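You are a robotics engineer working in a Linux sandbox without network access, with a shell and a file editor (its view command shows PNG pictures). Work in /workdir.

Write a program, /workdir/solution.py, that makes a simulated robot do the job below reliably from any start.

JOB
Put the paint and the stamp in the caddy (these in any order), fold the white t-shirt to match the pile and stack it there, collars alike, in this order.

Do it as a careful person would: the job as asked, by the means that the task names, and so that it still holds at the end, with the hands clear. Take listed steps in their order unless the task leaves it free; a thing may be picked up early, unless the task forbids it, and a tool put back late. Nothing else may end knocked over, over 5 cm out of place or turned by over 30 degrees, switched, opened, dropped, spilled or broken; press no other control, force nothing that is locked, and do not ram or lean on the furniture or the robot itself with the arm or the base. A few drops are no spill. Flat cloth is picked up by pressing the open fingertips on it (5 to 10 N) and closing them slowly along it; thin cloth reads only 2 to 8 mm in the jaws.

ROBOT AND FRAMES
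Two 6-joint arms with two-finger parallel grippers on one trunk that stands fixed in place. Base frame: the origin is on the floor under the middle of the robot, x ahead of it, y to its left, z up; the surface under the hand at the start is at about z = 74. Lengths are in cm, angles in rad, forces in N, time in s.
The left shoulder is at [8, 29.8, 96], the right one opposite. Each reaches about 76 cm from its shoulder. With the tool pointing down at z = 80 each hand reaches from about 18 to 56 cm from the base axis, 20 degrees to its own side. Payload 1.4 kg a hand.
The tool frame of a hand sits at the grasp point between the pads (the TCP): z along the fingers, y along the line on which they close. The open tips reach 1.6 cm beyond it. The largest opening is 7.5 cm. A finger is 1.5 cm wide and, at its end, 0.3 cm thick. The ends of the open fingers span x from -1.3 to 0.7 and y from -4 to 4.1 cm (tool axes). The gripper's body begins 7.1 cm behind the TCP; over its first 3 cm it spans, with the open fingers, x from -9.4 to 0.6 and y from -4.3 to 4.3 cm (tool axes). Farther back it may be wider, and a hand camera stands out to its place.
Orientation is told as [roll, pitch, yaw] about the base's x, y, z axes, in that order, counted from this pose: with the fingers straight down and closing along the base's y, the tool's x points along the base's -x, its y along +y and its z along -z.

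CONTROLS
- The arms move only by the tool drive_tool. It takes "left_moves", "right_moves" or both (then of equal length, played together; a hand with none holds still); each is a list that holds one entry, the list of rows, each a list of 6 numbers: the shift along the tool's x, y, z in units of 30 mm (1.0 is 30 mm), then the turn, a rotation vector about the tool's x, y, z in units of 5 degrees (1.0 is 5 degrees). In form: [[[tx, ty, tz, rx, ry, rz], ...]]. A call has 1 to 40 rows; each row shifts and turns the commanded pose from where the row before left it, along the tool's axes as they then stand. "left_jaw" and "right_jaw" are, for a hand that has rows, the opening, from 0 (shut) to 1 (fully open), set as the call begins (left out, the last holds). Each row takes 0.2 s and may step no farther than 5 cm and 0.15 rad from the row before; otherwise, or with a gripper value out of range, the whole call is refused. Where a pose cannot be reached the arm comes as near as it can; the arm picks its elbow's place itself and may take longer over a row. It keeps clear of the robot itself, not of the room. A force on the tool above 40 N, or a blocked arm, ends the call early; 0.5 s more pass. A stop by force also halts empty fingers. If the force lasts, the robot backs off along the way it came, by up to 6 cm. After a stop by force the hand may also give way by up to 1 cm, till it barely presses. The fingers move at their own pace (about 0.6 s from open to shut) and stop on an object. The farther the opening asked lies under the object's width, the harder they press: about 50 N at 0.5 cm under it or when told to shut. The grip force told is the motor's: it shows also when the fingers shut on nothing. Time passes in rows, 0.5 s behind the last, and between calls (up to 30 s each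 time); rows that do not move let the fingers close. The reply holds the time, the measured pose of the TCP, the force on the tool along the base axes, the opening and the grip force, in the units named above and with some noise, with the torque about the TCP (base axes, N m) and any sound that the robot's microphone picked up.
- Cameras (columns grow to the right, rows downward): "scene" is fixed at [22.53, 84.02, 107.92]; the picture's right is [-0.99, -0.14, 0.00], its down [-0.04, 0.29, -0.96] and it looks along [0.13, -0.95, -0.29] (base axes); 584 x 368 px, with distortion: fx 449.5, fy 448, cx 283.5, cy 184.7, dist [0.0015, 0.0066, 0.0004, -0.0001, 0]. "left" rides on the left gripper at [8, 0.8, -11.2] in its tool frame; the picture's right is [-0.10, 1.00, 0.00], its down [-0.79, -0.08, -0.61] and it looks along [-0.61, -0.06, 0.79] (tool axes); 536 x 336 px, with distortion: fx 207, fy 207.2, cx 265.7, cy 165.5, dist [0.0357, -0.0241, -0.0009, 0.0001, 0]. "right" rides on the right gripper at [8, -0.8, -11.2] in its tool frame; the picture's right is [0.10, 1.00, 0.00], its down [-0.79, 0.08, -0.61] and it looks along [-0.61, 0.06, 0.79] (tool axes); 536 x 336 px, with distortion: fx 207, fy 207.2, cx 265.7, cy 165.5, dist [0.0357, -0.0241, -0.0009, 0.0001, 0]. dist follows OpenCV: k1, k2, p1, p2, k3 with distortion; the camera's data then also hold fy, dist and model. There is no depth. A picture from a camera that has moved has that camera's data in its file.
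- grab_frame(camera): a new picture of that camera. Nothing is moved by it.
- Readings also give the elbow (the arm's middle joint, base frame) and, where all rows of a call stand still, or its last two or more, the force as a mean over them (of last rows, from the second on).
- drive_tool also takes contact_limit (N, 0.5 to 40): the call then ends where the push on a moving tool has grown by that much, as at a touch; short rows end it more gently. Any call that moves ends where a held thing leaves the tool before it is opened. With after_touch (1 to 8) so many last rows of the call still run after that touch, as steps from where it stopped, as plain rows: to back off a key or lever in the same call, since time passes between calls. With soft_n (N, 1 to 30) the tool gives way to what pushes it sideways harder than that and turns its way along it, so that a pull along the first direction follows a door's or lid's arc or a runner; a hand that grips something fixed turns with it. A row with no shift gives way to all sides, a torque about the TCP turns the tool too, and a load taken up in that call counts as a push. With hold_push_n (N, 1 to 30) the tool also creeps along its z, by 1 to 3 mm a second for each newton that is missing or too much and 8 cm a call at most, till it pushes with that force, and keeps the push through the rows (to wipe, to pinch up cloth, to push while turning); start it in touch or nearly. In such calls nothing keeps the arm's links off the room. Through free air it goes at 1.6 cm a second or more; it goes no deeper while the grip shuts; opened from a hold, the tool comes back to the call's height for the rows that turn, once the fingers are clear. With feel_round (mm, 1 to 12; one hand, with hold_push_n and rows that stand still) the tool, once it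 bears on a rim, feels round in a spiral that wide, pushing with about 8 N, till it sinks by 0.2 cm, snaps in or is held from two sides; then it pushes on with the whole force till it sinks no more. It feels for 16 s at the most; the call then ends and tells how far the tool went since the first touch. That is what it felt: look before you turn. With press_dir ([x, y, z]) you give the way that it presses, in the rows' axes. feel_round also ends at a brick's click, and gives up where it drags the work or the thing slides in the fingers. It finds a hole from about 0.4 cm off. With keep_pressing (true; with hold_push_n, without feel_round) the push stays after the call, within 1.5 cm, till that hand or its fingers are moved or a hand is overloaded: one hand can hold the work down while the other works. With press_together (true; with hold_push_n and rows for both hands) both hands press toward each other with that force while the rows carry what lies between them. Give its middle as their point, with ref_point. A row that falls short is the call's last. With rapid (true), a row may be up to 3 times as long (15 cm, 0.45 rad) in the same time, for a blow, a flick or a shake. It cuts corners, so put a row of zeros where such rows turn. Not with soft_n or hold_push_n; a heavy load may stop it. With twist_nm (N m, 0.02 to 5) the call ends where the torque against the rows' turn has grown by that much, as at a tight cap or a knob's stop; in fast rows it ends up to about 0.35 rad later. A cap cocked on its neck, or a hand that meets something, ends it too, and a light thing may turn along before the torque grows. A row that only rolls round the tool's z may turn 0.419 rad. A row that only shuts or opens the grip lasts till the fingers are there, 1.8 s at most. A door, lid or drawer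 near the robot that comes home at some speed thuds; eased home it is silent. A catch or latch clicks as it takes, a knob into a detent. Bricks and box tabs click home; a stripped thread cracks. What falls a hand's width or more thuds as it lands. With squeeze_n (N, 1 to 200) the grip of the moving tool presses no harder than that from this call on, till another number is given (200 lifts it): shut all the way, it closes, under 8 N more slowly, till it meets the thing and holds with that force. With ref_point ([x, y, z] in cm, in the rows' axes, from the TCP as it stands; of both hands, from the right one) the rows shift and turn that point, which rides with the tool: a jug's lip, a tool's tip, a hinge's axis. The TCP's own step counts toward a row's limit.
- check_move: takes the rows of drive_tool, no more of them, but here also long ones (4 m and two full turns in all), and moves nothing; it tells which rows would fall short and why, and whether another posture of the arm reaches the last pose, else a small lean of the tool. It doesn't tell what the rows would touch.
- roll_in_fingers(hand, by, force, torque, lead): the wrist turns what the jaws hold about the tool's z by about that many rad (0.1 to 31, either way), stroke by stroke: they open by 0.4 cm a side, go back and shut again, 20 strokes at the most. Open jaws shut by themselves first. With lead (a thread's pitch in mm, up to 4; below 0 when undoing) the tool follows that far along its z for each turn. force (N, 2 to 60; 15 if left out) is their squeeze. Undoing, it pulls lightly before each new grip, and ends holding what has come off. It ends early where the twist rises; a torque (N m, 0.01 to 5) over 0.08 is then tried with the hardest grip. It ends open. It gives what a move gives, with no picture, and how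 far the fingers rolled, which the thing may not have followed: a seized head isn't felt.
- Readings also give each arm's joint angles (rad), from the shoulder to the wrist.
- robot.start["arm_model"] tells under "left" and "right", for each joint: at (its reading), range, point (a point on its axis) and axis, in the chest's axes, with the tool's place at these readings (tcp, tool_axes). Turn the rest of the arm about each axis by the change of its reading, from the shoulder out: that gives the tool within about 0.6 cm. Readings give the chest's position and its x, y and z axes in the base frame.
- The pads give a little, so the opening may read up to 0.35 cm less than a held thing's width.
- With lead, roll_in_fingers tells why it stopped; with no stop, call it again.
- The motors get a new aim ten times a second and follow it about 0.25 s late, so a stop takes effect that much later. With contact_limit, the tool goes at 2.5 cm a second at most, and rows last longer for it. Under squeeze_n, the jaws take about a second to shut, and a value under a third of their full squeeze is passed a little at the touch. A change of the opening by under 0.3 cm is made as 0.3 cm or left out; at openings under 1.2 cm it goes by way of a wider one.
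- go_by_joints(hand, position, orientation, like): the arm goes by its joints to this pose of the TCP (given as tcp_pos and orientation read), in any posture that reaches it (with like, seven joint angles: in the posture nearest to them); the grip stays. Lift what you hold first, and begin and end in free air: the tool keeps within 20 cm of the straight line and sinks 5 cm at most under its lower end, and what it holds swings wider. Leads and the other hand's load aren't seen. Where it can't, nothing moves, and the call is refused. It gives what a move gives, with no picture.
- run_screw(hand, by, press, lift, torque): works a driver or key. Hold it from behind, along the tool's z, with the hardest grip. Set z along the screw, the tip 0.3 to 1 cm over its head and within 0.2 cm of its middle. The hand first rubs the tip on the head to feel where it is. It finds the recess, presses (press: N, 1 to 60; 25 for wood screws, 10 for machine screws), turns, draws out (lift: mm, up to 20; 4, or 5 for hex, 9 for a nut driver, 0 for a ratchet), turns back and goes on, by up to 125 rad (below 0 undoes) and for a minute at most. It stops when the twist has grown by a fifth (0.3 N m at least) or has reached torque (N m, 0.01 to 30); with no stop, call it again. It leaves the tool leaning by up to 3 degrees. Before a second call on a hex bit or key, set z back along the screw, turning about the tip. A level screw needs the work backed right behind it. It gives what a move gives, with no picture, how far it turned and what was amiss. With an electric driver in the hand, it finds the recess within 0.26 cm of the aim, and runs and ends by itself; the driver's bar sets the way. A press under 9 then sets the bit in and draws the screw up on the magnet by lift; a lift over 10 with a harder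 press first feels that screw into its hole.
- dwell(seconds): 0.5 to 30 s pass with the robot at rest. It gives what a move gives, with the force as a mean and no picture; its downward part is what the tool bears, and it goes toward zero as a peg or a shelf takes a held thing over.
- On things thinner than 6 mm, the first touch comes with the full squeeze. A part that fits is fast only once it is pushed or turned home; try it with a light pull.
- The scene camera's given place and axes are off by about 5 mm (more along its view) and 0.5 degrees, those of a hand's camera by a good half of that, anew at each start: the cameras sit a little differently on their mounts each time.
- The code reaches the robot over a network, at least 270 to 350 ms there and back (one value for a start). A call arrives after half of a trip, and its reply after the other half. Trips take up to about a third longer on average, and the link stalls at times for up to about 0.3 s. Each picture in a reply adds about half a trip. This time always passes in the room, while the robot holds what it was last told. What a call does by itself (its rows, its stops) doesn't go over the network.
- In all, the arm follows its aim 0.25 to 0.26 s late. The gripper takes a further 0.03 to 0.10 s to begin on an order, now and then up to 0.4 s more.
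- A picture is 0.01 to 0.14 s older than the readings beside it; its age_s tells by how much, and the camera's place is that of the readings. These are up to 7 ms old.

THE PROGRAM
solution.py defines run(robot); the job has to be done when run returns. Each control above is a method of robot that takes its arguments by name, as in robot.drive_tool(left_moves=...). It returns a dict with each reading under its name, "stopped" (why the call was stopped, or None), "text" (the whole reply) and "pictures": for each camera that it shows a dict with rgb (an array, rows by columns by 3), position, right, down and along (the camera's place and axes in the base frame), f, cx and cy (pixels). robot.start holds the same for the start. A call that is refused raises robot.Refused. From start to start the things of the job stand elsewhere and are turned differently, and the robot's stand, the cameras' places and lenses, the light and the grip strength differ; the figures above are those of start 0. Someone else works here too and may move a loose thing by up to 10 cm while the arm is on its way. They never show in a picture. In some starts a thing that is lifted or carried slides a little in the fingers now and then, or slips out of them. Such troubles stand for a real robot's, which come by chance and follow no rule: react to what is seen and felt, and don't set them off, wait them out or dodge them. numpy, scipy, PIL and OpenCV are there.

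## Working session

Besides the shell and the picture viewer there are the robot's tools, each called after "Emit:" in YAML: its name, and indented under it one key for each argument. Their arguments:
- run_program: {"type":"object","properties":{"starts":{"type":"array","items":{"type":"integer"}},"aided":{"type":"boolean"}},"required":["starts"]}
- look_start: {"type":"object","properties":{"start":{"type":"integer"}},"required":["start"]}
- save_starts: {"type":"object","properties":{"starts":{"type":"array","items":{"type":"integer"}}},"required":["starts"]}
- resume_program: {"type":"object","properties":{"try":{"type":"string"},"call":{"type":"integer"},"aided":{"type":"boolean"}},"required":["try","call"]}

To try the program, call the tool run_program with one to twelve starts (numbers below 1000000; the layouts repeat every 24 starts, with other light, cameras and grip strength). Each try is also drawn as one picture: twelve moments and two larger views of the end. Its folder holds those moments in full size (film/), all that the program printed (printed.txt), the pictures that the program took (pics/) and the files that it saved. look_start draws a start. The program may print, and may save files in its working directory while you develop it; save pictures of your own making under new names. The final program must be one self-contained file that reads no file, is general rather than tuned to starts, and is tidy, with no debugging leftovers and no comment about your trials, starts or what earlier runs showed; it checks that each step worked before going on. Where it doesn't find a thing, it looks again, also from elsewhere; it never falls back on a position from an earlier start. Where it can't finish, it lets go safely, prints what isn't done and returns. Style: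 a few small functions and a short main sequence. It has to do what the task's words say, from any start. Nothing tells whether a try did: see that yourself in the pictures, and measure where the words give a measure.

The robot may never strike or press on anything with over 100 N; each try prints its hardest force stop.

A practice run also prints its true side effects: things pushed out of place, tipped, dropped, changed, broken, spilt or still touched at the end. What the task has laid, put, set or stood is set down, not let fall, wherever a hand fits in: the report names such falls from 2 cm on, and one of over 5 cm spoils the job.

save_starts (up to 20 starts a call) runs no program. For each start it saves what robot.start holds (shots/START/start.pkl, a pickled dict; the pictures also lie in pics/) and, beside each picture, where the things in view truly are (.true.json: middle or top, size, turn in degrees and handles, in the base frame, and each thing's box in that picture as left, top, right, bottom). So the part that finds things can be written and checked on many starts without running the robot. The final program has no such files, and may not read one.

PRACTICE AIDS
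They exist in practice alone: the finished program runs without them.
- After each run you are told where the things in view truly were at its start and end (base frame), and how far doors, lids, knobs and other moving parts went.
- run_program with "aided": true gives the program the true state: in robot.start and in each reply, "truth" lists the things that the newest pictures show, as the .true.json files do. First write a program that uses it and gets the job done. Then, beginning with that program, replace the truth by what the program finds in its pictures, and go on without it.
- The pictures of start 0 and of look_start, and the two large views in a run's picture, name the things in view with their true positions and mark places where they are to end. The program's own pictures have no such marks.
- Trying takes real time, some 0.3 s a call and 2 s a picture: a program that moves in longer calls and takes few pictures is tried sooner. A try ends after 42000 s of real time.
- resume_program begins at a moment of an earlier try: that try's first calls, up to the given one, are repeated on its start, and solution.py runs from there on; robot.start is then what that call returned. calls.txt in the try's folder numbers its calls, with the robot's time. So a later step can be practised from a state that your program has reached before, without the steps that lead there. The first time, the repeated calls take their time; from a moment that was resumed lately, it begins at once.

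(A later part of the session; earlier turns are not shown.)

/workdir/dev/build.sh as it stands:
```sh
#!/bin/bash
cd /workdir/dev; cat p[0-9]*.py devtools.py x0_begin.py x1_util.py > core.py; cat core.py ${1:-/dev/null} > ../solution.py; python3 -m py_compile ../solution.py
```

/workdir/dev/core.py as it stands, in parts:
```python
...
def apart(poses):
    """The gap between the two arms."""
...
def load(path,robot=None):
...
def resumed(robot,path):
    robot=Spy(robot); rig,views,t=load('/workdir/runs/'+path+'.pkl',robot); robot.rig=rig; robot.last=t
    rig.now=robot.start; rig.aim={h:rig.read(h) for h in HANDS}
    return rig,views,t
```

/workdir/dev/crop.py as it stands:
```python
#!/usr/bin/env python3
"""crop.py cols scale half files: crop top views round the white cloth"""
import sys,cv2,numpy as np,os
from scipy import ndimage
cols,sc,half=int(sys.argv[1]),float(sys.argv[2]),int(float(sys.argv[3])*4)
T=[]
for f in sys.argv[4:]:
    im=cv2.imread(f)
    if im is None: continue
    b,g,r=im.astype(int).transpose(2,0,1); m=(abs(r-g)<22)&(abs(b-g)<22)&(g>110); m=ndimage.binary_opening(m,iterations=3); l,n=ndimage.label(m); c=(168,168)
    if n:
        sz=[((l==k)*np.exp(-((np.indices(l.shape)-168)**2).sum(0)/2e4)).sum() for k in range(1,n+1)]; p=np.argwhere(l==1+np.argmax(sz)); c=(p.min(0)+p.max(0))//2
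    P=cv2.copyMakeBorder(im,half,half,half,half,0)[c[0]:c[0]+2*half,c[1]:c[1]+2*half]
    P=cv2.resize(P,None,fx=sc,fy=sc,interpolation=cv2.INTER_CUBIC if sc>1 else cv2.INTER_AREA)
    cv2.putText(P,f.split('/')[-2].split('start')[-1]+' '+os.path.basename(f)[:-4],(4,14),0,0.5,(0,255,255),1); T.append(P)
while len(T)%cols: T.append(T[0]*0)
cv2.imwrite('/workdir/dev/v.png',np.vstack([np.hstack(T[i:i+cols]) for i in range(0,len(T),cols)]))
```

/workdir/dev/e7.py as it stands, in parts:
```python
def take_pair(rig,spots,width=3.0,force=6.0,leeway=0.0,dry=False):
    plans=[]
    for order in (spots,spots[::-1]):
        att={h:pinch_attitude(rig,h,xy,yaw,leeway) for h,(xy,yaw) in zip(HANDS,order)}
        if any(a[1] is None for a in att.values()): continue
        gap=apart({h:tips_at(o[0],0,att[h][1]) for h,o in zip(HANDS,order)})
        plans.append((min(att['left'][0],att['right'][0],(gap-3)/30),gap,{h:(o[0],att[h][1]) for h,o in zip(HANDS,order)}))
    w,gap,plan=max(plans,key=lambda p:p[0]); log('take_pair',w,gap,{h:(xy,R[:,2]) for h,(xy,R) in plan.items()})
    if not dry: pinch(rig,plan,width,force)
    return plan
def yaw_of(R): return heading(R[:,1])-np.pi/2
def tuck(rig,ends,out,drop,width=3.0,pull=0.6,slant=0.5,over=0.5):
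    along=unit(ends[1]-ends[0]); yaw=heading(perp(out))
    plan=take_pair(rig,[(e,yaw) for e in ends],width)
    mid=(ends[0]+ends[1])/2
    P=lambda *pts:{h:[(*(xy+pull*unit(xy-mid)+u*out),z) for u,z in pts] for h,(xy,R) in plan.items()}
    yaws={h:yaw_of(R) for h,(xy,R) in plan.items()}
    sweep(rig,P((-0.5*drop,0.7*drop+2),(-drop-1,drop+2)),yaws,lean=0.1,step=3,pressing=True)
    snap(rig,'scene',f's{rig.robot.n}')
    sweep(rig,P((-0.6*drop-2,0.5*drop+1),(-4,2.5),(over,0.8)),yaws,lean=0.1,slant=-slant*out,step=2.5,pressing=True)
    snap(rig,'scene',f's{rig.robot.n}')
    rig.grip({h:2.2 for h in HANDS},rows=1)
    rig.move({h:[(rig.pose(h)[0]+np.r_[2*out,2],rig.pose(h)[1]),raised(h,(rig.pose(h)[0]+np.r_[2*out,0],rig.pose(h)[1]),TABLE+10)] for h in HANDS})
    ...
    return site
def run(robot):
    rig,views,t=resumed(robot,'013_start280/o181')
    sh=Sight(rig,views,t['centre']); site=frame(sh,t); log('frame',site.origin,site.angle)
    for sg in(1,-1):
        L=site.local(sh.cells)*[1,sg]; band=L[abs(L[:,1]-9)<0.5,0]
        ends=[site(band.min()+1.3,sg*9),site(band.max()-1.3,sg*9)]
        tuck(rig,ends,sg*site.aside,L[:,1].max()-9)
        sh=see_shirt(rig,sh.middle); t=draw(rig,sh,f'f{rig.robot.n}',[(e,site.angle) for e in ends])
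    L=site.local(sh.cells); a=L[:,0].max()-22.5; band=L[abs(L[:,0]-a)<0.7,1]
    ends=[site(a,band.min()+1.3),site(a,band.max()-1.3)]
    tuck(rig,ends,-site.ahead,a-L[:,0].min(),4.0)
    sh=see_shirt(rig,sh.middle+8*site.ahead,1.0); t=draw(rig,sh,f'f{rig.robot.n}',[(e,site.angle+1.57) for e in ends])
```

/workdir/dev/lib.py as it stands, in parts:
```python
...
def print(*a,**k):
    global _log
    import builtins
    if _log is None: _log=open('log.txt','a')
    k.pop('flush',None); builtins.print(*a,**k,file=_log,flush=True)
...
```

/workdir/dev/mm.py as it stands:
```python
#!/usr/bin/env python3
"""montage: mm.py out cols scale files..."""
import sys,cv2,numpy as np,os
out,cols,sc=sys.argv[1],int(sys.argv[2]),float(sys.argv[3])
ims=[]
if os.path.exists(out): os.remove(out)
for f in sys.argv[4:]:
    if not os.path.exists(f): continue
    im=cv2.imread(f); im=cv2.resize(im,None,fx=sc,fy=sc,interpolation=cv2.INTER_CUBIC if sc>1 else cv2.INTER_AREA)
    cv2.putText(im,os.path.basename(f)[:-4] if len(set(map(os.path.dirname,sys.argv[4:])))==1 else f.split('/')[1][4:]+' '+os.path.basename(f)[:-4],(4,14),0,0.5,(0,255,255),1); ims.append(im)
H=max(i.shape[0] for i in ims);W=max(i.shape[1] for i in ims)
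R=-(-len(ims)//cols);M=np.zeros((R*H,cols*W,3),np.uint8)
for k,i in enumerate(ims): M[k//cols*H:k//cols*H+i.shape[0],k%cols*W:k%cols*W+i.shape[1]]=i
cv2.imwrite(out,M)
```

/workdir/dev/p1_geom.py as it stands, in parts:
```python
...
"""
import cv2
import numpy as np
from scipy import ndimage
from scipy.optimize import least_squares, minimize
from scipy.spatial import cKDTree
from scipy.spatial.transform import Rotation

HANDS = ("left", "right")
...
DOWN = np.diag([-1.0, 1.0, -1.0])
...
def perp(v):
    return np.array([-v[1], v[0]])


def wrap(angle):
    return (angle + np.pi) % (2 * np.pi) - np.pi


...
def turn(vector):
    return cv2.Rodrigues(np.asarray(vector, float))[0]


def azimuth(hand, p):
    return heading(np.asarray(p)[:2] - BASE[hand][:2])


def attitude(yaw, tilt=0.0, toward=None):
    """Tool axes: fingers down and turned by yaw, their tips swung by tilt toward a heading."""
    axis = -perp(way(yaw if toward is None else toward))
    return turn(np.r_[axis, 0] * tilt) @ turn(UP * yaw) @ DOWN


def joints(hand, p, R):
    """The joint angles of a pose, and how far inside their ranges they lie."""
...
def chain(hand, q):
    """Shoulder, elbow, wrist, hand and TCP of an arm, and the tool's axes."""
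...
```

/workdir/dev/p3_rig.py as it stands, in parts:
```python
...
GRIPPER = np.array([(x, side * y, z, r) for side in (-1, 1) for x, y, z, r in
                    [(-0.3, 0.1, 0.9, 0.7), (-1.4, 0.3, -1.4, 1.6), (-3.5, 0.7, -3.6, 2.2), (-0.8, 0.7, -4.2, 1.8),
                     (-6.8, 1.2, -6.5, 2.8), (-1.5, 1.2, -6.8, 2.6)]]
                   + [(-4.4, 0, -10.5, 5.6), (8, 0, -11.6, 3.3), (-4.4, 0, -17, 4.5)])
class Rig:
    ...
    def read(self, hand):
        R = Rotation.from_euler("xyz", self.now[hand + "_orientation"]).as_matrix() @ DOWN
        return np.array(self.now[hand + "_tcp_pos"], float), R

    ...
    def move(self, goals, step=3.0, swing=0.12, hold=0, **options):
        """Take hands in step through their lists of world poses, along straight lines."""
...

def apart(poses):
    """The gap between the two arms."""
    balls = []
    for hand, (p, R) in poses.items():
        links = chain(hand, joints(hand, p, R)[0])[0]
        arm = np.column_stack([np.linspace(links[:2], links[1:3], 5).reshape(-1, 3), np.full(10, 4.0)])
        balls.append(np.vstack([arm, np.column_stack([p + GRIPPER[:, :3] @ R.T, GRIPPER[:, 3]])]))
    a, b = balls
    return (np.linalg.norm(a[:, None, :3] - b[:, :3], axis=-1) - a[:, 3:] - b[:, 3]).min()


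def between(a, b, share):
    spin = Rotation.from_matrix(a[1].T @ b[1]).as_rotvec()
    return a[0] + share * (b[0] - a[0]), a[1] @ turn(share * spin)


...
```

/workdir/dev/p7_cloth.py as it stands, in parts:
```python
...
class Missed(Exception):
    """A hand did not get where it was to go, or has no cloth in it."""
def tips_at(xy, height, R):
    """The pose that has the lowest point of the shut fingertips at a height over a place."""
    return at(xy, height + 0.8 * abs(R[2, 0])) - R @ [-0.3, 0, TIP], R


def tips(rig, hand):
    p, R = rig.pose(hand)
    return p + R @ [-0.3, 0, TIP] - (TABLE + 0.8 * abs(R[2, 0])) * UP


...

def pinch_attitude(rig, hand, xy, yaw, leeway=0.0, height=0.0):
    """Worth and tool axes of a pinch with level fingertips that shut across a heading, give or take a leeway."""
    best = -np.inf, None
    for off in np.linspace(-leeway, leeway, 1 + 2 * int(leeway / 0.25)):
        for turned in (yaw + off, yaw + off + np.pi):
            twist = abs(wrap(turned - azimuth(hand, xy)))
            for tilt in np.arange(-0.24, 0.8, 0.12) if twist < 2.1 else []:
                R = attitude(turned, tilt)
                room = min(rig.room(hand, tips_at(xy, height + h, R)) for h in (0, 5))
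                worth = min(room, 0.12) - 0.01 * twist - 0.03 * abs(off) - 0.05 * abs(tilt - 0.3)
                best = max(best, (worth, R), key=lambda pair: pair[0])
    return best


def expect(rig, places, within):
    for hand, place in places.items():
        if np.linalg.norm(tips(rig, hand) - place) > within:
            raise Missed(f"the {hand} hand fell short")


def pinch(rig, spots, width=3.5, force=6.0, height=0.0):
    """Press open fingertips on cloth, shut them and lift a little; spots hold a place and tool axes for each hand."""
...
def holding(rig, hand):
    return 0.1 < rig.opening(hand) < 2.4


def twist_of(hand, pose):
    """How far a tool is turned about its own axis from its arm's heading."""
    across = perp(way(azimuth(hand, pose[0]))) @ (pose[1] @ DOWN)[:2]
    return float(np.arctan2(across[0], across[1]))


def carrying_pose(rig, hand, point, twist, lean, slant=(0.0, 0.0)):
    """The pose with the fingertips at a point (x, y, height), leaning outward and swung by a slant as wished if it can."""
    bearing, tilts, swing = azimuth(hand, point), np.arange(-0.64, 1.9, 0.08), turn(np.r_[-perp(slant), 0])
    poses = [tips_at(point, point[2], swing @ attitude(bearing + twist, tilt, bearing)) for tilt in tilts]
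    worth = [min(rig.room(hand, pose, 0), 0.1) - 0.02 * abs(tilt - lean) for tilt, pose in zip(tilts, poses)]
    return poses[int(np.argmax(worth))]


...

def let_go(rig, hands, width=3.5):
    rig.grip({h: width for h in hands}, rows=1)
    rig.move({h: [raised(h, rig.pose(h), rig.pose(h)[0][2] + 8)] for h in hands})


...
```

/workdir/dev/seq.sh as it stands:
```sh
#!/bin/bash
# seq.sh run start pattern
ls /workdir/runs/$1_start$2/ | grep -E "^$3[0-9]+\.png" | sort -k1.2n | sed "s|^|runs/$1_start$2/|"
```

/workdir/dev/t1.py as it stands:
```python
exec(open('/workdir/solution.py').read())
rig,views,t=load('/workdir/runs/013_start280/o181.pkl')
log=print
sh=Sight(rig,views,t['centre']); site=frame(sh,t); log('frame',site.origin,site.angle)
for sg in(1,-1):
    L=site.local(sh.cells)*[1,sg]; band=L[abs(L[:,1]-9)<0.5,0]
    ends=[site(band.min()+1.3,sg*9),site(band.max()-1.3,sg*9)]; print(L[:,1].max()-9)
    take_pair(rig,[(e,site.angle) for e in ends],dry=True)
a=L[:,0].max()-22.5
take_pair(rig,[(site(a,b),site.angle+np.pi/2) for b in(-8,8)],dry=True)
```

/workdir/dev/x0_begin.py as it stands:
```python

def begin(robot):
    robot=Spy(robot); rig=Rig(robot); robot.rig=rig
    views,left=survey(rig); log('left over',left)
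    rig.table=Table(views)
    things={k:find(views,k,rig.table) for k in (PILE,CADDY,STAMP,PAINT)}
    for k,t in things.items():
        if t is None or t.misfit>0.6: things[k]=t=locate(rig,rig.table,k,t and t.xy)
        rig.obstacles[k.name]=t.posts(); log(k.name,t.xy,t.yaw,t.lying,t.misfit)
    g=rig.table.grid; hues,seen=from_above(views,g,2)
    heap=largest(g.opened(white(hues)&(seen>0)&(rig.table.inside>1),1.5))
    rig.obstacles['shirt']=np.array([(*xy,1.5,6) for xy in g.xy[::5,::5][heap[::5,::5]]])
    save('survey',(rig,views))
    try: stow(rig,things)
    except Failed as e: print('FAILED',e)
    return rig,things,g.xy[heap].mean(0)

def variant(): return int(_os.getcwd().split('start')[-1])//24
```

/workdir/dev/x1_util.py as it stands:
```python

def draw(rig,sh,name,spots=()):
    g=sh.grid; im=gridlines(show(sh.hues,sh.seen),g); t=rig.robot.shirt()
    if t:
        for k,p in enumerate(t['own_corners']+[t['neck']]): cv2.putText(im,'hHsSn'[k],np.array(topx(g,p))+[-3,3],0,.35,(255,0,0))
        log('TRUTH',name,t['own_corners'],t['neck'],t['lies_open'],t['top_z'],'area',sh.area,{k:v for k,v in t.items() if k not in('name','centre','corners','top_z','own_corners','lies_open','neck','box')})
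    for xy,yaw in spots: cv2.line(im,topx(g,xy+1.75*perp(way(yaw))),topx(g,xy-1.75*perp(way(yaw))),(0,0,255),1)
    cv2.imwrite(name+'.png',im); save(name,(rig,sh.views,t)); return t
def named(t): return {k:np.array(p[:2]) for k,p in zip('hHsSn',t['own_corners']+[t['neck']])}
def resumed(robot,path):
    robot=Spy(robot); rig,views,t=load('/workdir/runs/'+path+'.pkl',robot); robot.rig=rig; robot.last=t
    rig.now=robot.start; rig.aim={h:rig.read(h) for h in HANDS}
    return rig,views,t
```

```bash
cd /workdir/dev; cat t8.py | head -40; cat t9.py; grep -h -o "fell short[^|]*\|out of reach[^|]*\|[Ss]topped[^|]*" ../runs/01[0-3]_start*/log.txt | sed 's/[0-9.]\+/N/g' | sort | uniq -c | sort -rn | head -12
```

```text
from core import *
import pickle
def frames(h,pose):
    links,R=chain(h,joints(h,*pose)[0]); return pose[0],pose[1],links
AA=[];BB=[]
for s in (64,88,112,136,160,184):
    for P,o,t in pickle.load(open(f'../runs/011_start{s}/probe.pkl','rb')):
        if len(P)==2:
            if 'other arm' in t or 'every row' in t: AA.append((frames('left',P['left']),frames('right',P['right']),o,'other arm' in t))
        else:
            h=list(P)[0]
            if 'body' in t or 'every row' in t: BB.append((frames(h,P[h]),o,'body' in t))
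def pack(F): return [np.array([f[i] for f in F]) for i in range(3)]
L,R_=pack([a[0] for a in AA]),pack([a[1] for a in AA]); oa=np.array([a[2] for a in AA]); ya=np.array([a[3] for a in AA])
B=pack([b[0] for b in BB]); ob=np.array([b[1] for b in BB]); yb=np.array([b[2] for b in BB])
def balls(F,o,G,ra):
    p,R,links=F
    c=G[None,:,:3]+np.sign(G[None,:,:3])*np.array([0,.5,0])*o[:,None,None]
    c=p[:,None]+np.einsum('nij,nkj->nki',R,c)
    A=np.linspace(links[:,1:3],links[:,2:4],7).transpose(1,2,0,3).reshape(len(p),-1,3)
    return np.concatenate([c,A],1),np.r_[G[:,3],np.full(7,ra[0]),np.full(7,ra[1])]
def gaps(G,ra,box):
    (a,r),(b,_)=balls(L,oa,G,ra),balls(R_,oa,G,ra)
    da=(np.linalg.norm(a[:,:,None]-b[:,None],axis=-1)-r[:,None]-r).reshape(len(a),-1).min(1)
    c,r=balls(B,ob,G,ra); x,y,z=c.transpose(2,0,1)
    db=(np.linalg.norm(np.maximum([x-box[0],abs(y)-box[1],z-box[2],],0),axis=0)-r).min(1)
    return da,db
if __name__=='__main__':
    da,db=gaps(GRIPPER,(3.5,3.5),(16,43.5,85.7))
    for n,d,y,o in(('arm',da,ya,oa),('body',db,yb,ob)):
        for oo in(0,3.5,7.5): print(n,oo,' '.join(f'{a}:{y[m].sum()}/{m.sum()}' for a in range(-2,9) for m in [(d>=a)&(d<a+1)&(o==oo)]))
    pickle.dump((L,R_,oa,ya,B,ob,yb),open('coll.pkl','wb'))
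from t8 import *
import t8
from scipy.optimize import minimize
G0=np.array([(-0.5,0.2,0.3,1.2),(-2.5,0.7,-3.5,2.4),(-6.8,1.5,-7,2.8),(-1.5,1.5,-7,2.8),(-4.4,0,-11,5),(8,0,-12,3.3),(3,0,-13,3),(-4.4,0,-17,4)],float)
pair=G0[:,1]>0
def unpack(x):
    G=G0+x[:32].reshape(8,4)*np.c_[np.ones(8),pair,np.ones(8),np.ones(8)]
    G[:,1]=np.where(pair,np.abs(G[:,1])+1e-3,0)
    return np.vstack([G,G[pair]*[1,-1,1,1]]),3.5+x[32:34],np.array([16,43.5,85.7])+x[34:37]
def loss(x):
    da,db=gaps(*unpack(x))
    f=lambda d,y: -np.log(np.where(y,0.02+0.97/(1+np.exp(d/.5)),0.98-0.97/(1+np.exp(d/.5)))).sum()
    return f(da,ya)+f(db,yb)+0.5*(x**2).sum()
r=minimize(loss,np.zeros(37),method='L-BFGS-B',options=dict(maxiter=30,eps=1e-3))
G,ra,box=unpack(r.x); print(G[:8].round(1),ra,box,r.fun)
da,db=gaps(G,ra,box)
for n,d,y in(('arm',da,ya),('body',db,yb)): print(n,' '.join(f'{a}:{y[m].sum()}/{m.sum()}' for a in range(-4,9) for m in [(d>=a)&(d<a+1)]))
bad=np.where(yb&(db>2))[0]
for i in bad[:14]: print(B[0][i],B[1][i][:,2],B[1][i][:,0],round(db[i],1))
     24 out of reach, approached as far as the arm can: row N (row N: the arm would meet the other arm; short by N cm and N rad)
      9 fell short
      7 out of reach, approached as far as the arm can: row N (row N: joint N at its end (N is at the shoulder); short by N cm and N rad)
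      6 out of reach, approached as far as the arm can: row N (row N: the arm is stretched; short by N cm and N rad)
      5 fell short")
      4 out of reach, approached as far as the arm can: row N (row N: the arm would meet the other arm; short by N cm and N rad) the right forearm leant on something, up to N N
      3 out of reach, approached as far as the arm can: row N (row N: the arm is stretched; short by N cm and N rad) right hand out of reach, approached as far as the arm can: row N (row N: the arm is stretched; short by N cm and N rad)
      2 stopped in row N (left hand): the force on the tool passed its limit at N N (the readings are from after the stop); the commanded pose is now the measured one
      2 out of reach, approached as far as the arm can: row N (row N: the arm would meet the robot's body; short by N cm and N rad)
      2 out of reach, approached as far as the arm can: row N (row N: the arm would meet the other arm; short by N cm and N rad) stops so far: N, the hardest at N N
      2 out of reach, approached as far as the arm can: row N (row N: the arm would meet the other arm; short by N cm and N rad) stops so far: N
      2 out of reach, approached as far as the arm can: row N (row N: the arm can't take that pose from this posture; short by N cm and N rad)
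```

```bash
cd /workdir/dev; cat > t2.py <<'E'
from core import *
import pickle
L,R_,oa,ya,B,ob,yb=pickle.load(open('coll.pkl','rb'))
d=np.array([apart({'left':(L[0][i],L[1][i]),'right':(R_[0][i],R_[1][i])}) for i in range(len(ya))])
for oo in(0,3.5,7.5): print(oo,' '.join(f'{a}:{ya[m].sum()}/{m.sum()}' for a in range(-4,9) for m in [(d>=a)&(d<a+1)&(oa==oo)]))
E
python3 t2.py
```

```text
0 -4:1/1 -3:13/14 -2:40/71 -1:36/86 0:34/89 1:11/57 2:8/59 3:7/72 4:2/64 5:0/55 6:1/61 7:1/66 8:0/0
3.5 -4:0/0 -3:9/13 -2:35/55 -1:37/64 0:25/73 1:18/68 2:11/61 3:6/71 4:4/68 5:0/52 6:2/58 7:0/55 8:0/31
7.5 -4:3/6 -3:13/15 -2:29/40 -1:26/43 0:29/65 1:15/45 2:14/68 3:9/51 4:5/63 5:3/69 6:2/57 7:0/46 8:0/41
```

```bash
cd /workdir/dev; python3 - <<'E'
s=open('p3_rig.py').read()
a=s.index('def apart(poses):'); b=s.index('def between(')
s=s[:a]+'''def arm_balls(hand, pose):
    links = chain(hand, joints(hand, *pose)[0])[0]
    arm = np.column_stack([np.linspace(links[:2], links[1:3], 5).reshape(-1, 3), np.full(10, 4.0)])
    return np.vstack([arm, np.column_stack([pose[0] + GRIPPER[:, :3] @ pose[1].T, GRIPPER[:, 3]])])


def gaps_between(poses):
    """The gap between the two arms, for each pose of the left hand and each pose of the right."""
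    left, right = (np.array([arm_balls(h, pose) for pose in poses[h]]) for h in HANDS)
    spans = cdist(left[..., :3].reshape(-1, 3), right[..., :3].reshape(-1, 3)).reshape(left.shape[:2] + right.shape[:2])
    return (spans - left[0, :, 3, None, None] - right[0, :, 3]).min((1, 3))


def apart(poses):
    return gaps_between({h: [pose] for h, pose in poses.items()})[0, 0]


def choose(options):
    """From each hand's list of (room, cost, pose): the least room, and the poses, that are best together."""
    options = {h: sorted(found, key=lambda o: o[1] - min(o[0], 0.1))[:60] for h, found in options.items()}
    rooms, costs = (np.meshgrid(*[[o[k] for o in options[h]] for h in sorted(options)], indexing="ij") for k in (0, 1))
    if len(options) == 2:
        rooms = [*rooms, (gaps_between({h: [o[2] for o in options[h]] for h in HANDS}) - 2) / 40]
    worth = np.minimum(rooms, 0.1).sum(0) + 3 * np.minimum(rooms, 0.02).sum(0) - np.sum(costs, 0)
    best = np.unravel_index(np.argmax(worth), worth.shape)
    return np.min(rooms, 0)[best], {h: options[h][k][2] for h, k in zip(sorted(options), best)}


'''+s[b:]
open('p3_rig.py','w').write(s)
s=open('p1_geom.py').read()
s=s.replace('from scipy.spatial import cKDTree\n','from scipy.spatial import cKDTree\nfrom scipy.spatial.distance import cdist\n')
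open('p1_geom.py','w').write(s)
s=open('p7_cloth.py').read()
a=s.index('def pinch_attitude'); b=s.index('def expect(')
s=s[:a]+'''def pinch_options(rig, hand, xy, yaw, leeway=0.0):
    """Room, cost and pose of pinches with level fingertips that shut across a heading, give or take a leeway."""
    found = [(-9.0, 0.0, tips_at(xy, 0, DOWN))]
    for off in np.linspace(-leeway, leeway, 1 + 2 * int(leeway / 0.24)):
        for turned in (yaw + off, yaw + off + np.pi):
            twist = abs(wrap(turned - azimuth(hand, xy)))
            for tilt in np.arange(-0.48, 0.85, 0.12) if twist < 2.1 else []:
                poses = [tips_at(xy, h, attitude(turned, tilt)) for h in (0, 5)]
                cost = 0.01 * twist + 0.04 * abs(off) + 0.04 * abs(tilt - 0.3)
                found.append((min(rig.room(hand, pose) for pose in poses), cost, poses[0]))
    return found


def plan_pinch(rig, spots, leeway, hands=HANDS):
    """The room, and for each hand the place and tool axes, of the best way to pinch at spots (place, heading)."""
    plans = []
    for order in permutations(hands, len(spots)):
        room, poses = choose({h: pinch_options(rig, h, xy, yaw, leeway) for h, (xy, yaw) in zip(order, spots)})
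        plans.append((room, {h: (xy, poses[h][1]) for h, (xy, yaw) in zip(order, spots)}))
    return max(plans, key=lambda plan: plan[0])


'''+s[b:]
a=s.index('def carrying_pose'); b=s.index('def let_go(')
s=s[:a]+'''def carrying_options(rig, hand, point, twist, lean, slant):
    """Room, cost and pose of ways to have the fingertips at a point (x, y, height), leaning outward as wished."""
    bearing, swing = azimuth(hand, point), turn(np.r_[-perp(slant), 0])
    found = []
    for tilt in np.arange(-0.64, 1.9, 0.08):
        pose = tips_at(point, point[2], swing @ attitude(bearing + twist, tilt, bearing))
        found.append((rig.room(hand, pose, 0), 0.03 * abs(tilt - lean), pose))
    return found


def sweep(rig, paths, yaws=None, lean=0.3, slant=(0.0, 0.0), step=3.5, within=5.0, **options):
    """Carry what the hands hold along paths of (x, y, height), in step; yaws and slant are those at the end."""
    paths = {h: np.vstack([tips(rig, h), path]) for h, path in paths.items()}
    lengths = np.max([np.linalg.norm(np.diff(path, axis=0), axis=1) for path in paths.values()], 0)
    marks = np.r_[0, np.cumsum(lengths)]
    first = {h: twist_of(h, rig.pose(h)) for h in paths}
    last = {h: np.clip(wrap(yaws[h] - azimuth(h, paths[h][-1])) if yaws else first[h], -1.8, 1.8) for h in paths}
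    stops = []
    for s in np.concatenate([np.linspace(a, b, 2 + int((b - a) / 12))[1:] for a, b in zip(marks, marks[1:])]):
        share = s / marks[-1]
        room, poses = choose({h: carrying_options(rig, h, [np.interp(s, marks, c) for c in path.T],
                                                  first[h] + share * (last[h] - first[h]), lean, share * np.array(slant))
                              for h, path in paths.items()})
        stops.append(poses)
    rig.move({h: [poses[h] for poses in stops] for h in paths}, step=step, swing=0.14, **options)
    expect(rig, {h: path[-1] for h, path in paths.items()}, within)
    if not all(holding(rig, h) for h in paths):
        raise Missed("the cloth has slipped out")


'''+s[b:]
open('p7_cloth.py','w').write(s)
s=open('p1_geom.py').read()
s=s.replace('import cv2\n','from itertools import permutations\n\nimport cv2\n',1)
open('p1_geom.py','w').write(s)
s=open('e7.py').read()
a=s.index('def take_pair'); b=s.index('def yaw_of')
s=s[:a]+'''def take_pair(rig,spots,width=3.0,force=6.0,leeway=0.5,dry=False):
    room,plan=plan_pinch(rig,spots,leeway)
    log('take_pair',room,apart({h:tips_at(xy,0,R) for h,(xy,R) in plan.items()}),{h:(xy,R[:,2],round(yaw_of(R),2)) for h,(xy,R) in plan.items()})
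    if not dry: pinch(rig,plan,width,force)
    return plan
'''+s[b:]
open('e7.py','w').write(s)
E
./build.sh e7.py; time python3 t1.py
```

```text
frame [30.61 -1.43] -0.06654739079544006
15.313571774593676
take_pair 0.09662584025731444 5.865033610292578 {'right': (array([26.51,  7.87]), array([-0.23,  0.07, -0.97]), -3.46), 'left': (array([62.73,  5.45]), array([ 0.56, -0.35, -0.75]), -0.57)}
10.007019836599099
take_pair 0.0989661038425248 5.958644153700992 {'left': (array([ 26.78, -10.19]), array([-0.12, -0.02, -0.99]), -2.96), 'right': (array([ 59.69, -12.38]), array([ 0.45,  0.08, -0.89]), 0.18)}
take_pair 0.10874721619103325 6.34988864764133 {'right': (array([ 40.46, -10.1 ]), array([ 0.03,  0.46, -0.89]), 1.5), 'left': (array([41.53,  5.86]), array([-0.03, -0.46, -0.89]), -1.64)}
real	0m1.668s
user	0m1.749s
sys	0m0.118s
```

Emit:
resume_program:
  try: "013_start280"
  call: 181
  aided: true

```text
start 280: the program crashed; ended at 379 s after 8 calls; force stops 0; side effects: dot tee is still touched; picture: runs/016_start280/film.png
truly, at the start (base frame, cm): paint middle [31.9, 19.3, 78.7], turned -107.0 degrees; caddy top [38.0, 33.5, 74.4], turned -90.0 degrees; stamp middle [30.8, 11.3, 77.1], turned -14.0 degrees; white t-shirt middle [39.5, -12.1, 76.2], its own corners (two of the hem, then the upper outer ends) [[34.9, -15.2, 74.3], [39.8, -11.4, 74.2], [43.7, -17.7, 74.1], [33.4, -1.4, 74.1]], the middle of its top edge [43.5, -7.9, 74.2], 22% lying open; caddy middle [38.0, 33.5, 75.7], turned -90.0 degrees
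truly, at the end (base frame, cm): paint middle [41.3, 34.4, 79.1], turned -77.0 degrees; caddy top [38.0, 33.5, 74.4], turned -90.0 degrees; stamp middle [35.0, 33.3, 77.5], turned 30.0 degrees; white t-shirt middle [45.9, -6.9, 75.1], its own corners (two of the hem, then the upper outer ends) [[31.5, -12.9, 75.3], [28.4, 3.1, 74.7], [56.6, -5.8, 74.1], [58.5, -17.3, 76.3]], the middle of its top edge [64.1, -7.9, 78.1], 52% lying open; caddy middle [38.0, 33.5, 75.7], turned -90.0 degrees
Traceback (most recent call last):
  File "solution.py", line 1238, in run
    tuck(rig,ends,sg*site.aside,L[:,1].max()-9)
    ~~~~^^^^^^^^^^^^^^^^^^^^^^^^^^^^^^^^^^^^^^^
  File "solution.py", line 1220, in tuck
    sweep(rig,P((-0.6*drop-2,0.5*drop+1),(-4,2.5),(over,0.8)),yaws,lean=0.1,slant=-slant*out,step=2.5,pressing=True)
    ~~~~~^^^^^^^^^^^^^^^^^^^^^^^^^^^^^^^^^^^^^^^^^^^^^^^^^^^^^^^^^^^^^^^^^^^^^^^^^^^^^^^^^^^^^^^^^^^^^^^^^^^^^^^^^^^
  File "solution.py", line 971, in sweep
    expect(rig, {h: path[-1] for h, path in paths.items()}, within)
    ~~~~~~^^^^^^^^^^^^^^^^^^^^^^^^^^^^^^^^^^^^^^^^^^^^^^^^^^^^^^^^^
  File "solution.py", line 917, in expect
    raise Missed(f"the {hand} hand fell short")
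<run_path>.Missed: the right hand fell short
```

```bash
cd /workdir; cut -c1-330 runs/016_start280/log.txt; python3 dev/mm.py dev/v.png 2 1.3 runs/016_start280/s[0-9]*.png runs/016_start280/film/$(ls runs/016_start280/film | tail -1); ls runs/016_start280/film
```

```text
frame [30.61 -1.43] -0.06654739079544006
take_pair 0.09662584025731458 5.865033610292583 {'right': (array([26.51,  7.87]), array([-0.23,  0.07, -0.97]), -3.46), 'left': (array([62.73,  5.45]), array([ 0.56, -0.35, -0.75]), -0.57)}
#1 t=361.3 w=6 tuck/take_pair/pinch/travel | l [62.02  6.56 82.48] F[1.1, -0.9, 1.4] o2.99 g0.0 | r [28.02  7.34 81.41] F[0.3, -0.7, 0.4] o2.97 g0.0
#2 t=362.5 w=10 tuck/take_pair/pinch/move | l [61.93  6.37 77.9 ] F[2.4, 0.7, 1.1] o2.99 g0.0 | r [27.95  7.88 77.79] F[-2.8, -4.2, 0.6] o2.97 g0.0
#3 t=364.4 w=24 tuck/take_pair/pinch | l [61.83  6.26 75.66] F[-0.4, 1.5, 5.3] o2.99 g0.1 | r [27.97  7.85 76.31] F[1.3, 2.4, 9.2] o2.97 g0.1
#4 t=370.2 w=77 tuck/take_pair/pinch/grip | l [61.89  5.91 75.58] F[-3.3, 1.6, 6.7] o0.21 g9.5 | r [28.15  8.3  76.23] F[-0.8, -1.1, 7.4] o0.25 g17.8
#5 t=372.2 w=94 tuck/take_pair/pinch/move | l [61.4   6.13 76.93] F[-5.0, 2.0, 0.1] o0.21 g8.7 | r [27.8   7.49 77.45] F[1.2, 2.0, -1.8] o0.25 g17.9
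#6 t=375.3 w=114 tuck/sweep/move | l [60.88 -9.61 92.28] F[5.7, -3.2, -0.3] o0.21 g9.3 | r [25.35 -8.23 92.93] F[1.3, 2.6, 0.0] o0.25 g16.9
#8 t=378.5 w=137 tuck/sweep/move | l [61.8   2.33 77.66] F[3.4, -2.2, -0.5] o0.18 g9.0 | r [26.37  4.08 78.61] F[-2.5, -7.0, 1.3] o0.25 g17.2 right hand out of reach, approached as far as the arm can: row 8 (row 8: the arm would meet the other arm; short by 0.6 cm and 0.017 rad)
00_0s.png
01_25s.png
02_43s.png
03_78s.png
04_97s.png
05_125s.png
06_148s.png
07_187s.png
08_226s.png
09_281s.png
10_332s.png
11_379s.png
```

View /workdir/runs/016_start280/film.png

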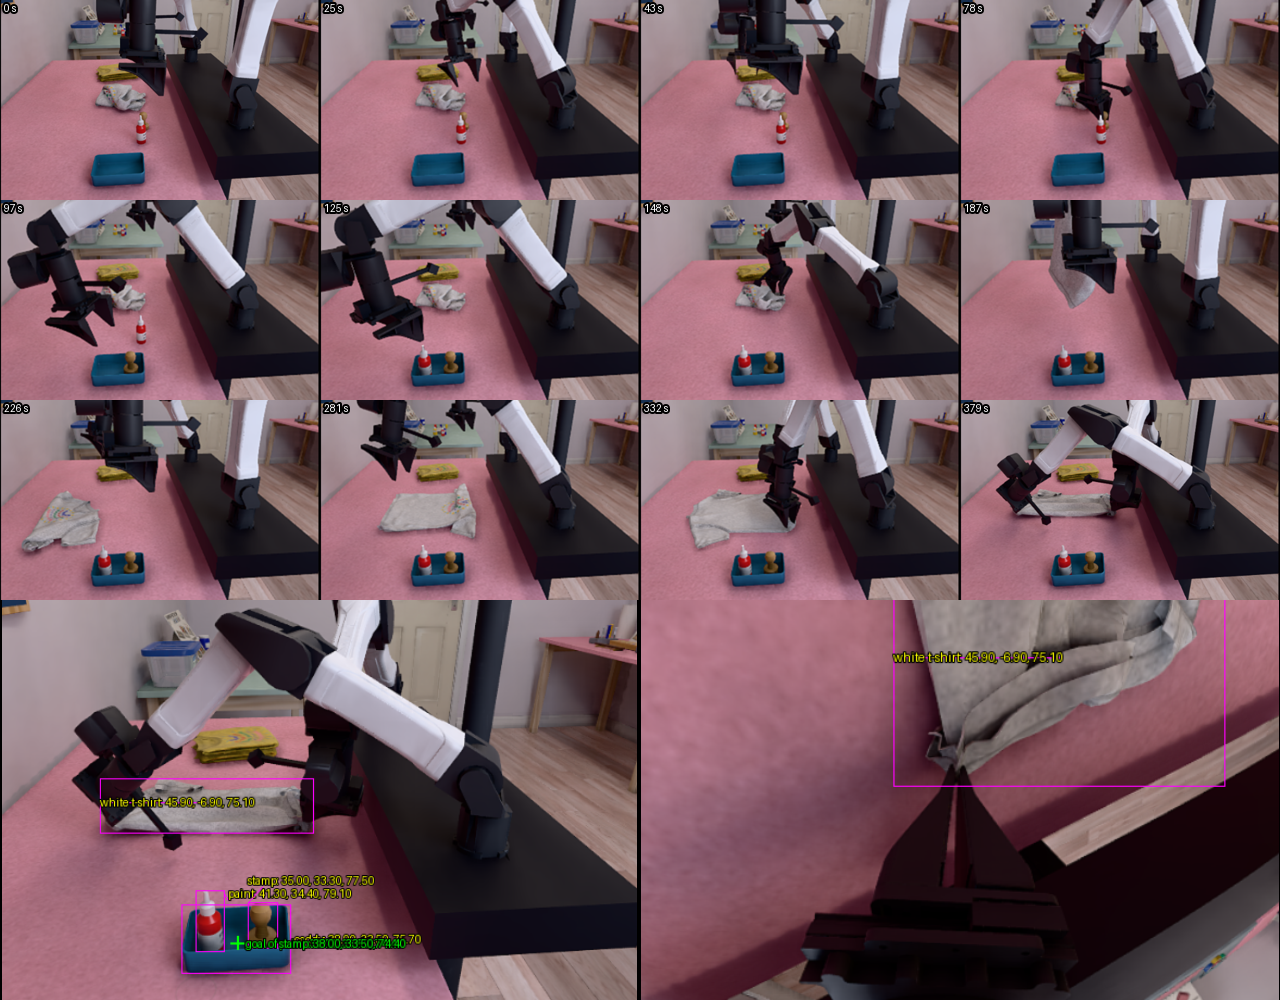

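```bash
cd /workdir/dev; python3 - <<'E'
s=open('p7_cloth.py').read()
s=s.replace('''    bearing, swing = azimuth(hand, point), turn(np.r_[-perp(slant), 0])
    found = []
    for tilt in np.arange(-0.64, 1.9, 0.08):
        pose = tips_at(point, point[2], swing @ attitude(bearing + twist, tilt, bearing))
        found.append((rig.room(hand, pose, 0), 0.03 * abs(tilt - lean), pose))
    return found''','''    bearing, found = azimuth(hand, point), []
    for share in (1, 0.5, 0) if np.any(slant) else (0,):
        for tilt in np.arange(-0.64, 1.9, 0.08):
            R = turn(np.r_[-share * perp(slant), 0]) @ attitude(bearing + twist, tilt, bearing)
            pose = tips_at(point, point[2], R)
            found.append((rig.room(hand, pose, 0), 0.03 * (abs(tilt - lean) - share * np.linalg.norm(slant)), pose))
    return found''')
s=s.replace("        stops.append(poses)\n","        stops.append(poses)\n        log('   stop', room, len(poses) > 1 and apart(poses), *[p[1][:, 2] for p in poses.values()]) #DEV\n")
open('p7_cloth.py','w').write(s)
s=open('e7.py').read()
s=s.replace("def run(robot):\n    rig,views,t=resumed(robot,'013_start280/o181')\n","def run(robot):\n    rig,views,t=resumed(robot,'013_start280/o181')\n")
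s=s.replace("slant=0.5,over=0.5","slant=0.0,over=0.5")
s=s.replace("a-L[:,0].min(),4.0)","a-L[:,0].min(),4.0,slant=0.4)")
open('e7.py','w').write(s)
E
./build.sh e7.py
```

```text
(no output)
```

Emit:
resume_program:
  try: "013_start280"
  call: 181
  aided: true

```text
start 280: the program ran to its end; ended at 504 s after 65 calls; force stops 0; side effects: none; picture: runs/017_start280/film.png
truly, at the start (base frame, cm): paint middle [31.9, 19.3, 78.7], turned -107.0 degrees; caddy top [38.0, 33.5, 74.4], turned -90.0 degrees; stamp middle [30.8, 11.3, 77.1], turned -14.0 degrees; white t-shirt middle [39.5, -12.1, 76.2], its own corners (two of the hem, then the upper outer ends) [[34.9, -15.2, 74.3], [39.8, -11.4, 74.2], [43.7, -17.7, 74.1], [33.4, -1.4, 74.1]], the middle of its top edge [43.5, -7.9, 74.2], 22% lying open; caddy middle [38.0, 33.5, 75.7], turned -90.0 degrees
truly, at the end (base frame, cm): paint middle [41.3, 34.4, 79.1], turned -77.0 degrees; caddy top [38.0, 33.5, 74.4], turned -90.0 degrees; stamp middle [35.0, 33.3, 77.5], turned 30.0 degrees; white t-shirt middle [52.9, -3.8, 75.6], its own corners (two of the hem, then the upper outer ends) [[59.3, -17.8, 74.2], [58.4, 6.6, 75.3], [57.1, -3.1, 76.3], [58.9, -7.7, 74.5]], the middle of its top edge [63.2, -2.9, 74.2], 32% lying open; caddy middle [38.0, 33.5, 75.7], turned -90.0 degrees; folded yellow t-shirt middle [42.8, -45.7, 77.1], turned -77.0 degrees; folded yellow t-shirt middle [43.8, -44.5, 75.0], turned -80.0 degrees
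```

```bash
cd /workdir; grep -v "see_shirt\|stop " runs/017_start280/log.txt | cut -c1-260; python3 dev/crop.py 3 2.2 25 $(dev/seq.sh 017 280 f)
```

```text
frame [30.61 -1.43] -0.06654739079544006
take_pair 0.09662584025731458 5.865033610292583 {'right': (array([26.51,  7.87]), array([-0.23,  0.07, -0.97]), -3.46), 'left': (array([62.73,  5.45]), array([ 0.56, -0.35, -0.75]), -0.57)}
#1 t=361.3 w=7 tuck/take_pair/pinch/travel | l [62.01  6.5  82.48] F[1.0, -0.7, 2.0] o2.99 g0.0 | r [28.33  7.79 81.89] F[1.0, 0.6, 0.6] o2.97 g0.0
#2 t=362.6 w=10 tuck/take_pair/pinch/move | l [61.89  6.3  77.88] F[1.0, 1.3, 1.4] o2.99 g0.0 | r [28.02  7.66 77.74] F[2.2, 5.1, -0.6] o2.97 g0.0
#3 t=364.4 w=24 tuck/take_pair/pinch | l [61.86  6.27 75.61] F[-6.0, 3.4, 6.3] o2.99 g0.1 | r [27.74  7.69 76.21] F[-1.7, -2.9, 9.8] o2.97 g0.1
#4 t=370.2 w=80 tuck/take_pair/pinch/grip | l [61.88  5.91 75.59] F[-3.3, 1.5, 6.5] o0.23 g9.5 | r [27.82  7.85 76.17] F[-0.4, -0.8, 8.3] o0.32 g14.9
#5 t=372.3 w=98 tuck/take_pair/pinch/move | l [61.52  6.32 76.98] F[-1.7, 0.4, -1.3] o0.21 g8.6 | r [27.61  7.53 77.4 ] F[1.8, 2.3, -0.9] o0.3 g15.0
#6 t=375.2 w=118 tuck/sweep/move | l [60.79 -9.64 91.9 ] F[-6.2, 5.0, -1.7] o0.21 g9.3 | r [25.25 -8.29 92.81] F[1.5, 2.5, 0.0] o0.3 g13.8
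#8 t=378.9 w=144 tuck/sweep/move | l [62.05  5.87 76.12] F[3.0, -2.7, -0.1] o0.21 g9.2 | r [26.73  8.03 76.92] F[1.2, 2.0, 1.4] o0.3 g14.3
#10 t=380.7 w=158 tuck/grip | l [62.14  6.07 76.24] F[1.4, -1.9, 0.3] o2.21 g0.1 | r [26.8   8.22 76.81] F[-0.9, -1.8, 1.4] o2.21 g0.0
#11 t=382.1 w=167 tuck/move | l [62.28  7.81 80.97] F[5.7, -1.6, -1.8] o2.21 g0.0 | r [27.26 10.05 79.11] F[1.6, 2.8, -1.2] o2.21 g0.0 right hand out of reach, approached as far as the arm can: row 3 (row 3: the arm would meet the other arm; short by 2.1 cm an
TRUTH f23 [[31.4, -12.7, 75.3], [29.3, 7.4, 74.6], [57.0, -3.6, 74.4], [58.5, -17.2, 76.3]] [65.5, -3.6, 74.2] 0.64 77.0 area 973.625 {}
take_pair 0.09962268814322747 5.984907525729099 {'left': (array([ 26.73, -10.19]), array([-0.12, -0.02, -0.99]), -2.96), 'right': (array([ 62.15, -12.55]), array([ 0.66, -0.04, -0.75]), -0.07)}
#24 t=414.1 w=201 tuck/take_pair/pinch/travel | l [ 27.64 -10.    81.92] F[0.1, 0.4, 0.7] o3.01 g0.0 | r [ 60.95 -12.36  82.27] F[0.6, 0.4, 1.1] o2.99 g0.1
#25 t=415.3 w=202 tuck/take_pair/pinch/move | l [ 27.47 -10.1   77.94] F[-0.6, 1.1, 0.5] o3.01 g0.0 | r [ 60.93 -12.37  77.93] F[2.1, 1.6, 1.0] o2.99 g0.0
#26 t=417.2 w=212 tuck/take_pair/pinch | l [ 27.49 -10.05  76.43] F[-2.9, 4.2, 8.9] o3.01 g0.0 | r [ 60.7  -12.49  75.34] F[-2.9, -0.7, 6.0] o2.99 g0.2
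#27 t=423.0 w=266 tuck/take_pair/pinch/grip | l [ 27.65 -10.17  76.44] F[-1.4, 2.9, 8.7] o0.3 g5.7 | r [ 60.84 -12.44  75.35] F[-2.7, -0.5, 6.2] o0.35 g16.5
#28 t=424.8 w=283 tuck/take_pair/pinch/move | l [27.4  -9.72 77.48] F[1.1, -2.9, -1.7] o0.21 g52.0 | r [ 60.5  -12.6   77.24] F[4.2, 3.0, -1.8] o0.35 g16.5
#29 t=426.9 w=300 tuck/sweep/move | l [27.3   0.93 87.73] F[3.1, -2.1, -0.1] o0.21 g52.0 | r [61.8  -2.23 86.65] F[7.3, 4.0, 0.3] o0.32 g16.2
#31 t=430.1 w=325 tuck/sweep/move | l [ 26.8  -10.69  76.93] F[0.5, -3.0, 0.4] o0.21 g52.6 | r [ 61.22 -12.99  75.95] F[1.7, 0.3, -2.0] o0.35 g16.2
#33 t=431.8 w=342 tuck/grip | l [ 26.73 -10.54  76.73] F[-0.4, 3.0, 1.8] o2.19 g0.0 | r [ 61.24 -13.01  75.91] F[1.8, -0.2, -0.8] o2.23 g0.1
#34 t=433.7 w=353 tuck/move | l [ 26.74 -12.49  83.68] F[-0.1, 0.1, -1.7] o2.21 g0.1 | r [ 60.97 -14.91  83.5 ] F[0.1, -0.3, -1.3] o2.23 g0.0
TRUTH f48 [[31.1, -14.3, 77.3], [29.4, 7.2, 74.7], [57.1, -3.7, 74.2], [56.5, -8.8, 74.1]] [65.5, -4.7, 74.2] 0.52 77.5 area 782.6875 {}
take_pair 0.11678093537646402 6.6712374150585605 {'right': (array([ 43.43, -11.44]), array([ 0.04,  0.56, -0.83]), 1.5), 'left': (array([44.51,  4.8 ]), array([-0.02, -0.35, -0.94]), -1.64)}
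#49 t=467.1 w=388 tuck/take_pair/pinch/travel | l [44.37  5.59 81.98] F[1.1, 0.1, 0.2] o4.0 g0.1 | r [ 43.53 -12.45  81.84] F[0.4, -0.3, 1.7] o3.96 g0.1
#50 t=468.4 w=390 tuck/take_pair/pinch/move | l [44.44  5.65 77.99] F[2.0, -0.7, 0.4] o4.0 g0.0 | r [ 43.43 -12.44  77.62] F[1.5, 0.3, 1.3] o3.96 g0.0
#51 t=470.2 w=402 tuck/take_pair/pinch | l [44.41  5.64 76.02] F[1.3, -0.1, 7.3] o4.0 g0.2 | r [ 43.43 -12.43  75.73] F[-0.8, -1.0, 7.1] o3.96 g0.1
#52 t=476.0 w=462 tuck/take_pair/pinch/grip | l [44.16  5.59 75.97] F[-2.0, 1.6, 7.1] o0.46 g16.9 | r [ 43.29 -12.19  75.69] F[-1.4, -0.3, 6.6] o0.41 g14.9
#53 t=477.7 w=478 tuck/take_pair/pinch/move | l [44.1   5.63 77.59] F[0.0, -0.3, -0.8] o0.44 g16.7 | r [ 43.14 -12.56  77.54] F[-0.5, -0.2, -1.9] o0.39 g14.3
#54 t=482.1 w=516 tuck/sweep/move | l [63.21  4.75 94.96] F[-3.0, 3.2, 0.9] o0.39 g14.5 | r [ 62.37 -13.85  96.47] F[-8.7, -3.3, -3.1] o0.39 g13.4
#56 t=488.0 w=576 tuck/sweep/move | l [42.9  6.1 75.9] F[0.5, -0.7, -2.0] o0.39 g13.5 | r [ 42.13 -12.6   76.21] F[0.6, -1.7, 3.7] o0.35 g12.1
#58 t=489.8 w=590 tuck/grip | l [42.8   6.31 75.74] F[0.3, 0.1, -1.4] o2.19 g0.1 | r [ 42.03 -12.72  76.11] F[1.0, 0.7, -0.4] o2.14 g0.1
#59 t=491.2 w=598 tuck/move | l [40.85  6.4  84.02] F[0.3, -0.6, -2.3] o2.19 g0.1 | r [ 40.05 -12.46  83.73] F[0.6, -0.8, -2.4] o2.14 g0.2
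TRUTH f65 [[59.3, -17.8, 74.2], [58.4, 6.6, 75.3], [57.1, -3.1, 76.3], [58.9, -7.7, 74.5]] [63.2, -2.9, 74.2] 0.32 78.3 area 471.625 {}
```

View /workdir/dev/v.png

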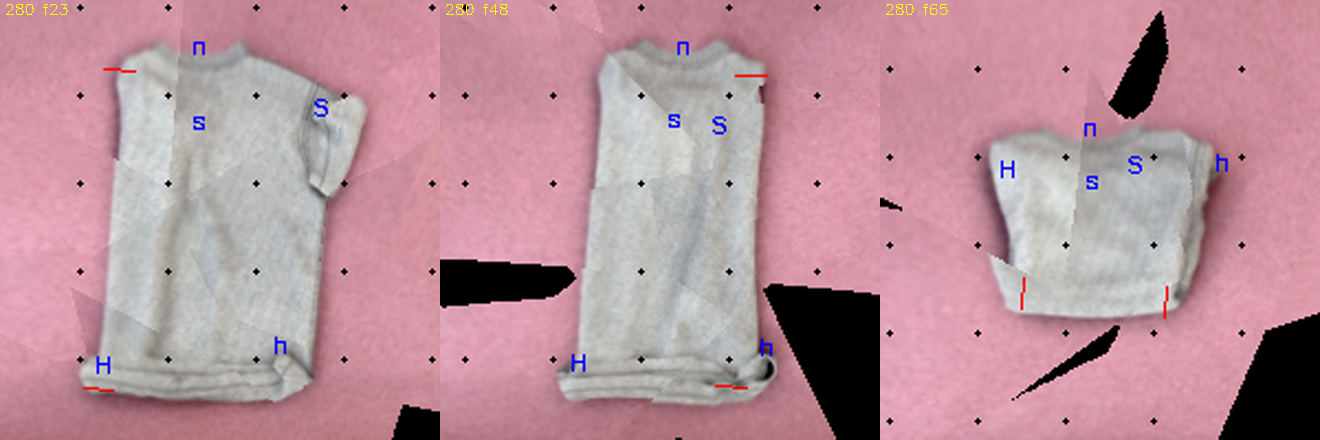

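```bash
cd /workdir; ls runs/017_start280 runs/017_start280/pics | head -80 | tr '\n' ' '; python3 - <<'E'
import cv2,numpy as np
T=[cv2.resize(cv2.imread(f'runs/017_start280/s{n}.png')[40:260,90:390],None,fx=2,fy=2,interpolation=cv2.INTER_CUBIC) for n in (6,8,29,31,54,56)]
cv2.imwrite('dev/v.png',np.vstack([np.hstack(T[:3]),np.hstack(T[3:])]))
E
```

```text
runs/017_start280: calls.txt f23.pkl f23.png f48.pkl f48.png f65.pkl f65.png film film.png log.txt pics printed.txt s29.png s31.png s54.png s56.png s6.png s8.png solution.py v  runs/017_start280/pics: 219_right.json 219_right.png 227_scene.json 227_scene.png 229_scene.json 229_scene.png 233_right.json 233_right.png 235_right.json 235_right.png 237_right.json 237_right.png 239_right.json 239_right.png 242_left.json 242_left.png 244_left.json 244_left.png 252_scene.json 252_scene.png 254_scene.json 254_scene.png 258_right.json 258_right.png 260_left.json 260_left.png 262_left.json 262_left.png 264_right.json 264_right.png 266_right.json 266_right.png 269_right.json 269_right.png 271_right.json 271_right.png 279_scene.json 279_scene.png 281_scene.json 281_scene.png 285_right.json 285_right.png 287_left.json 287_left.png 289_right.json 289_right.png 
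```

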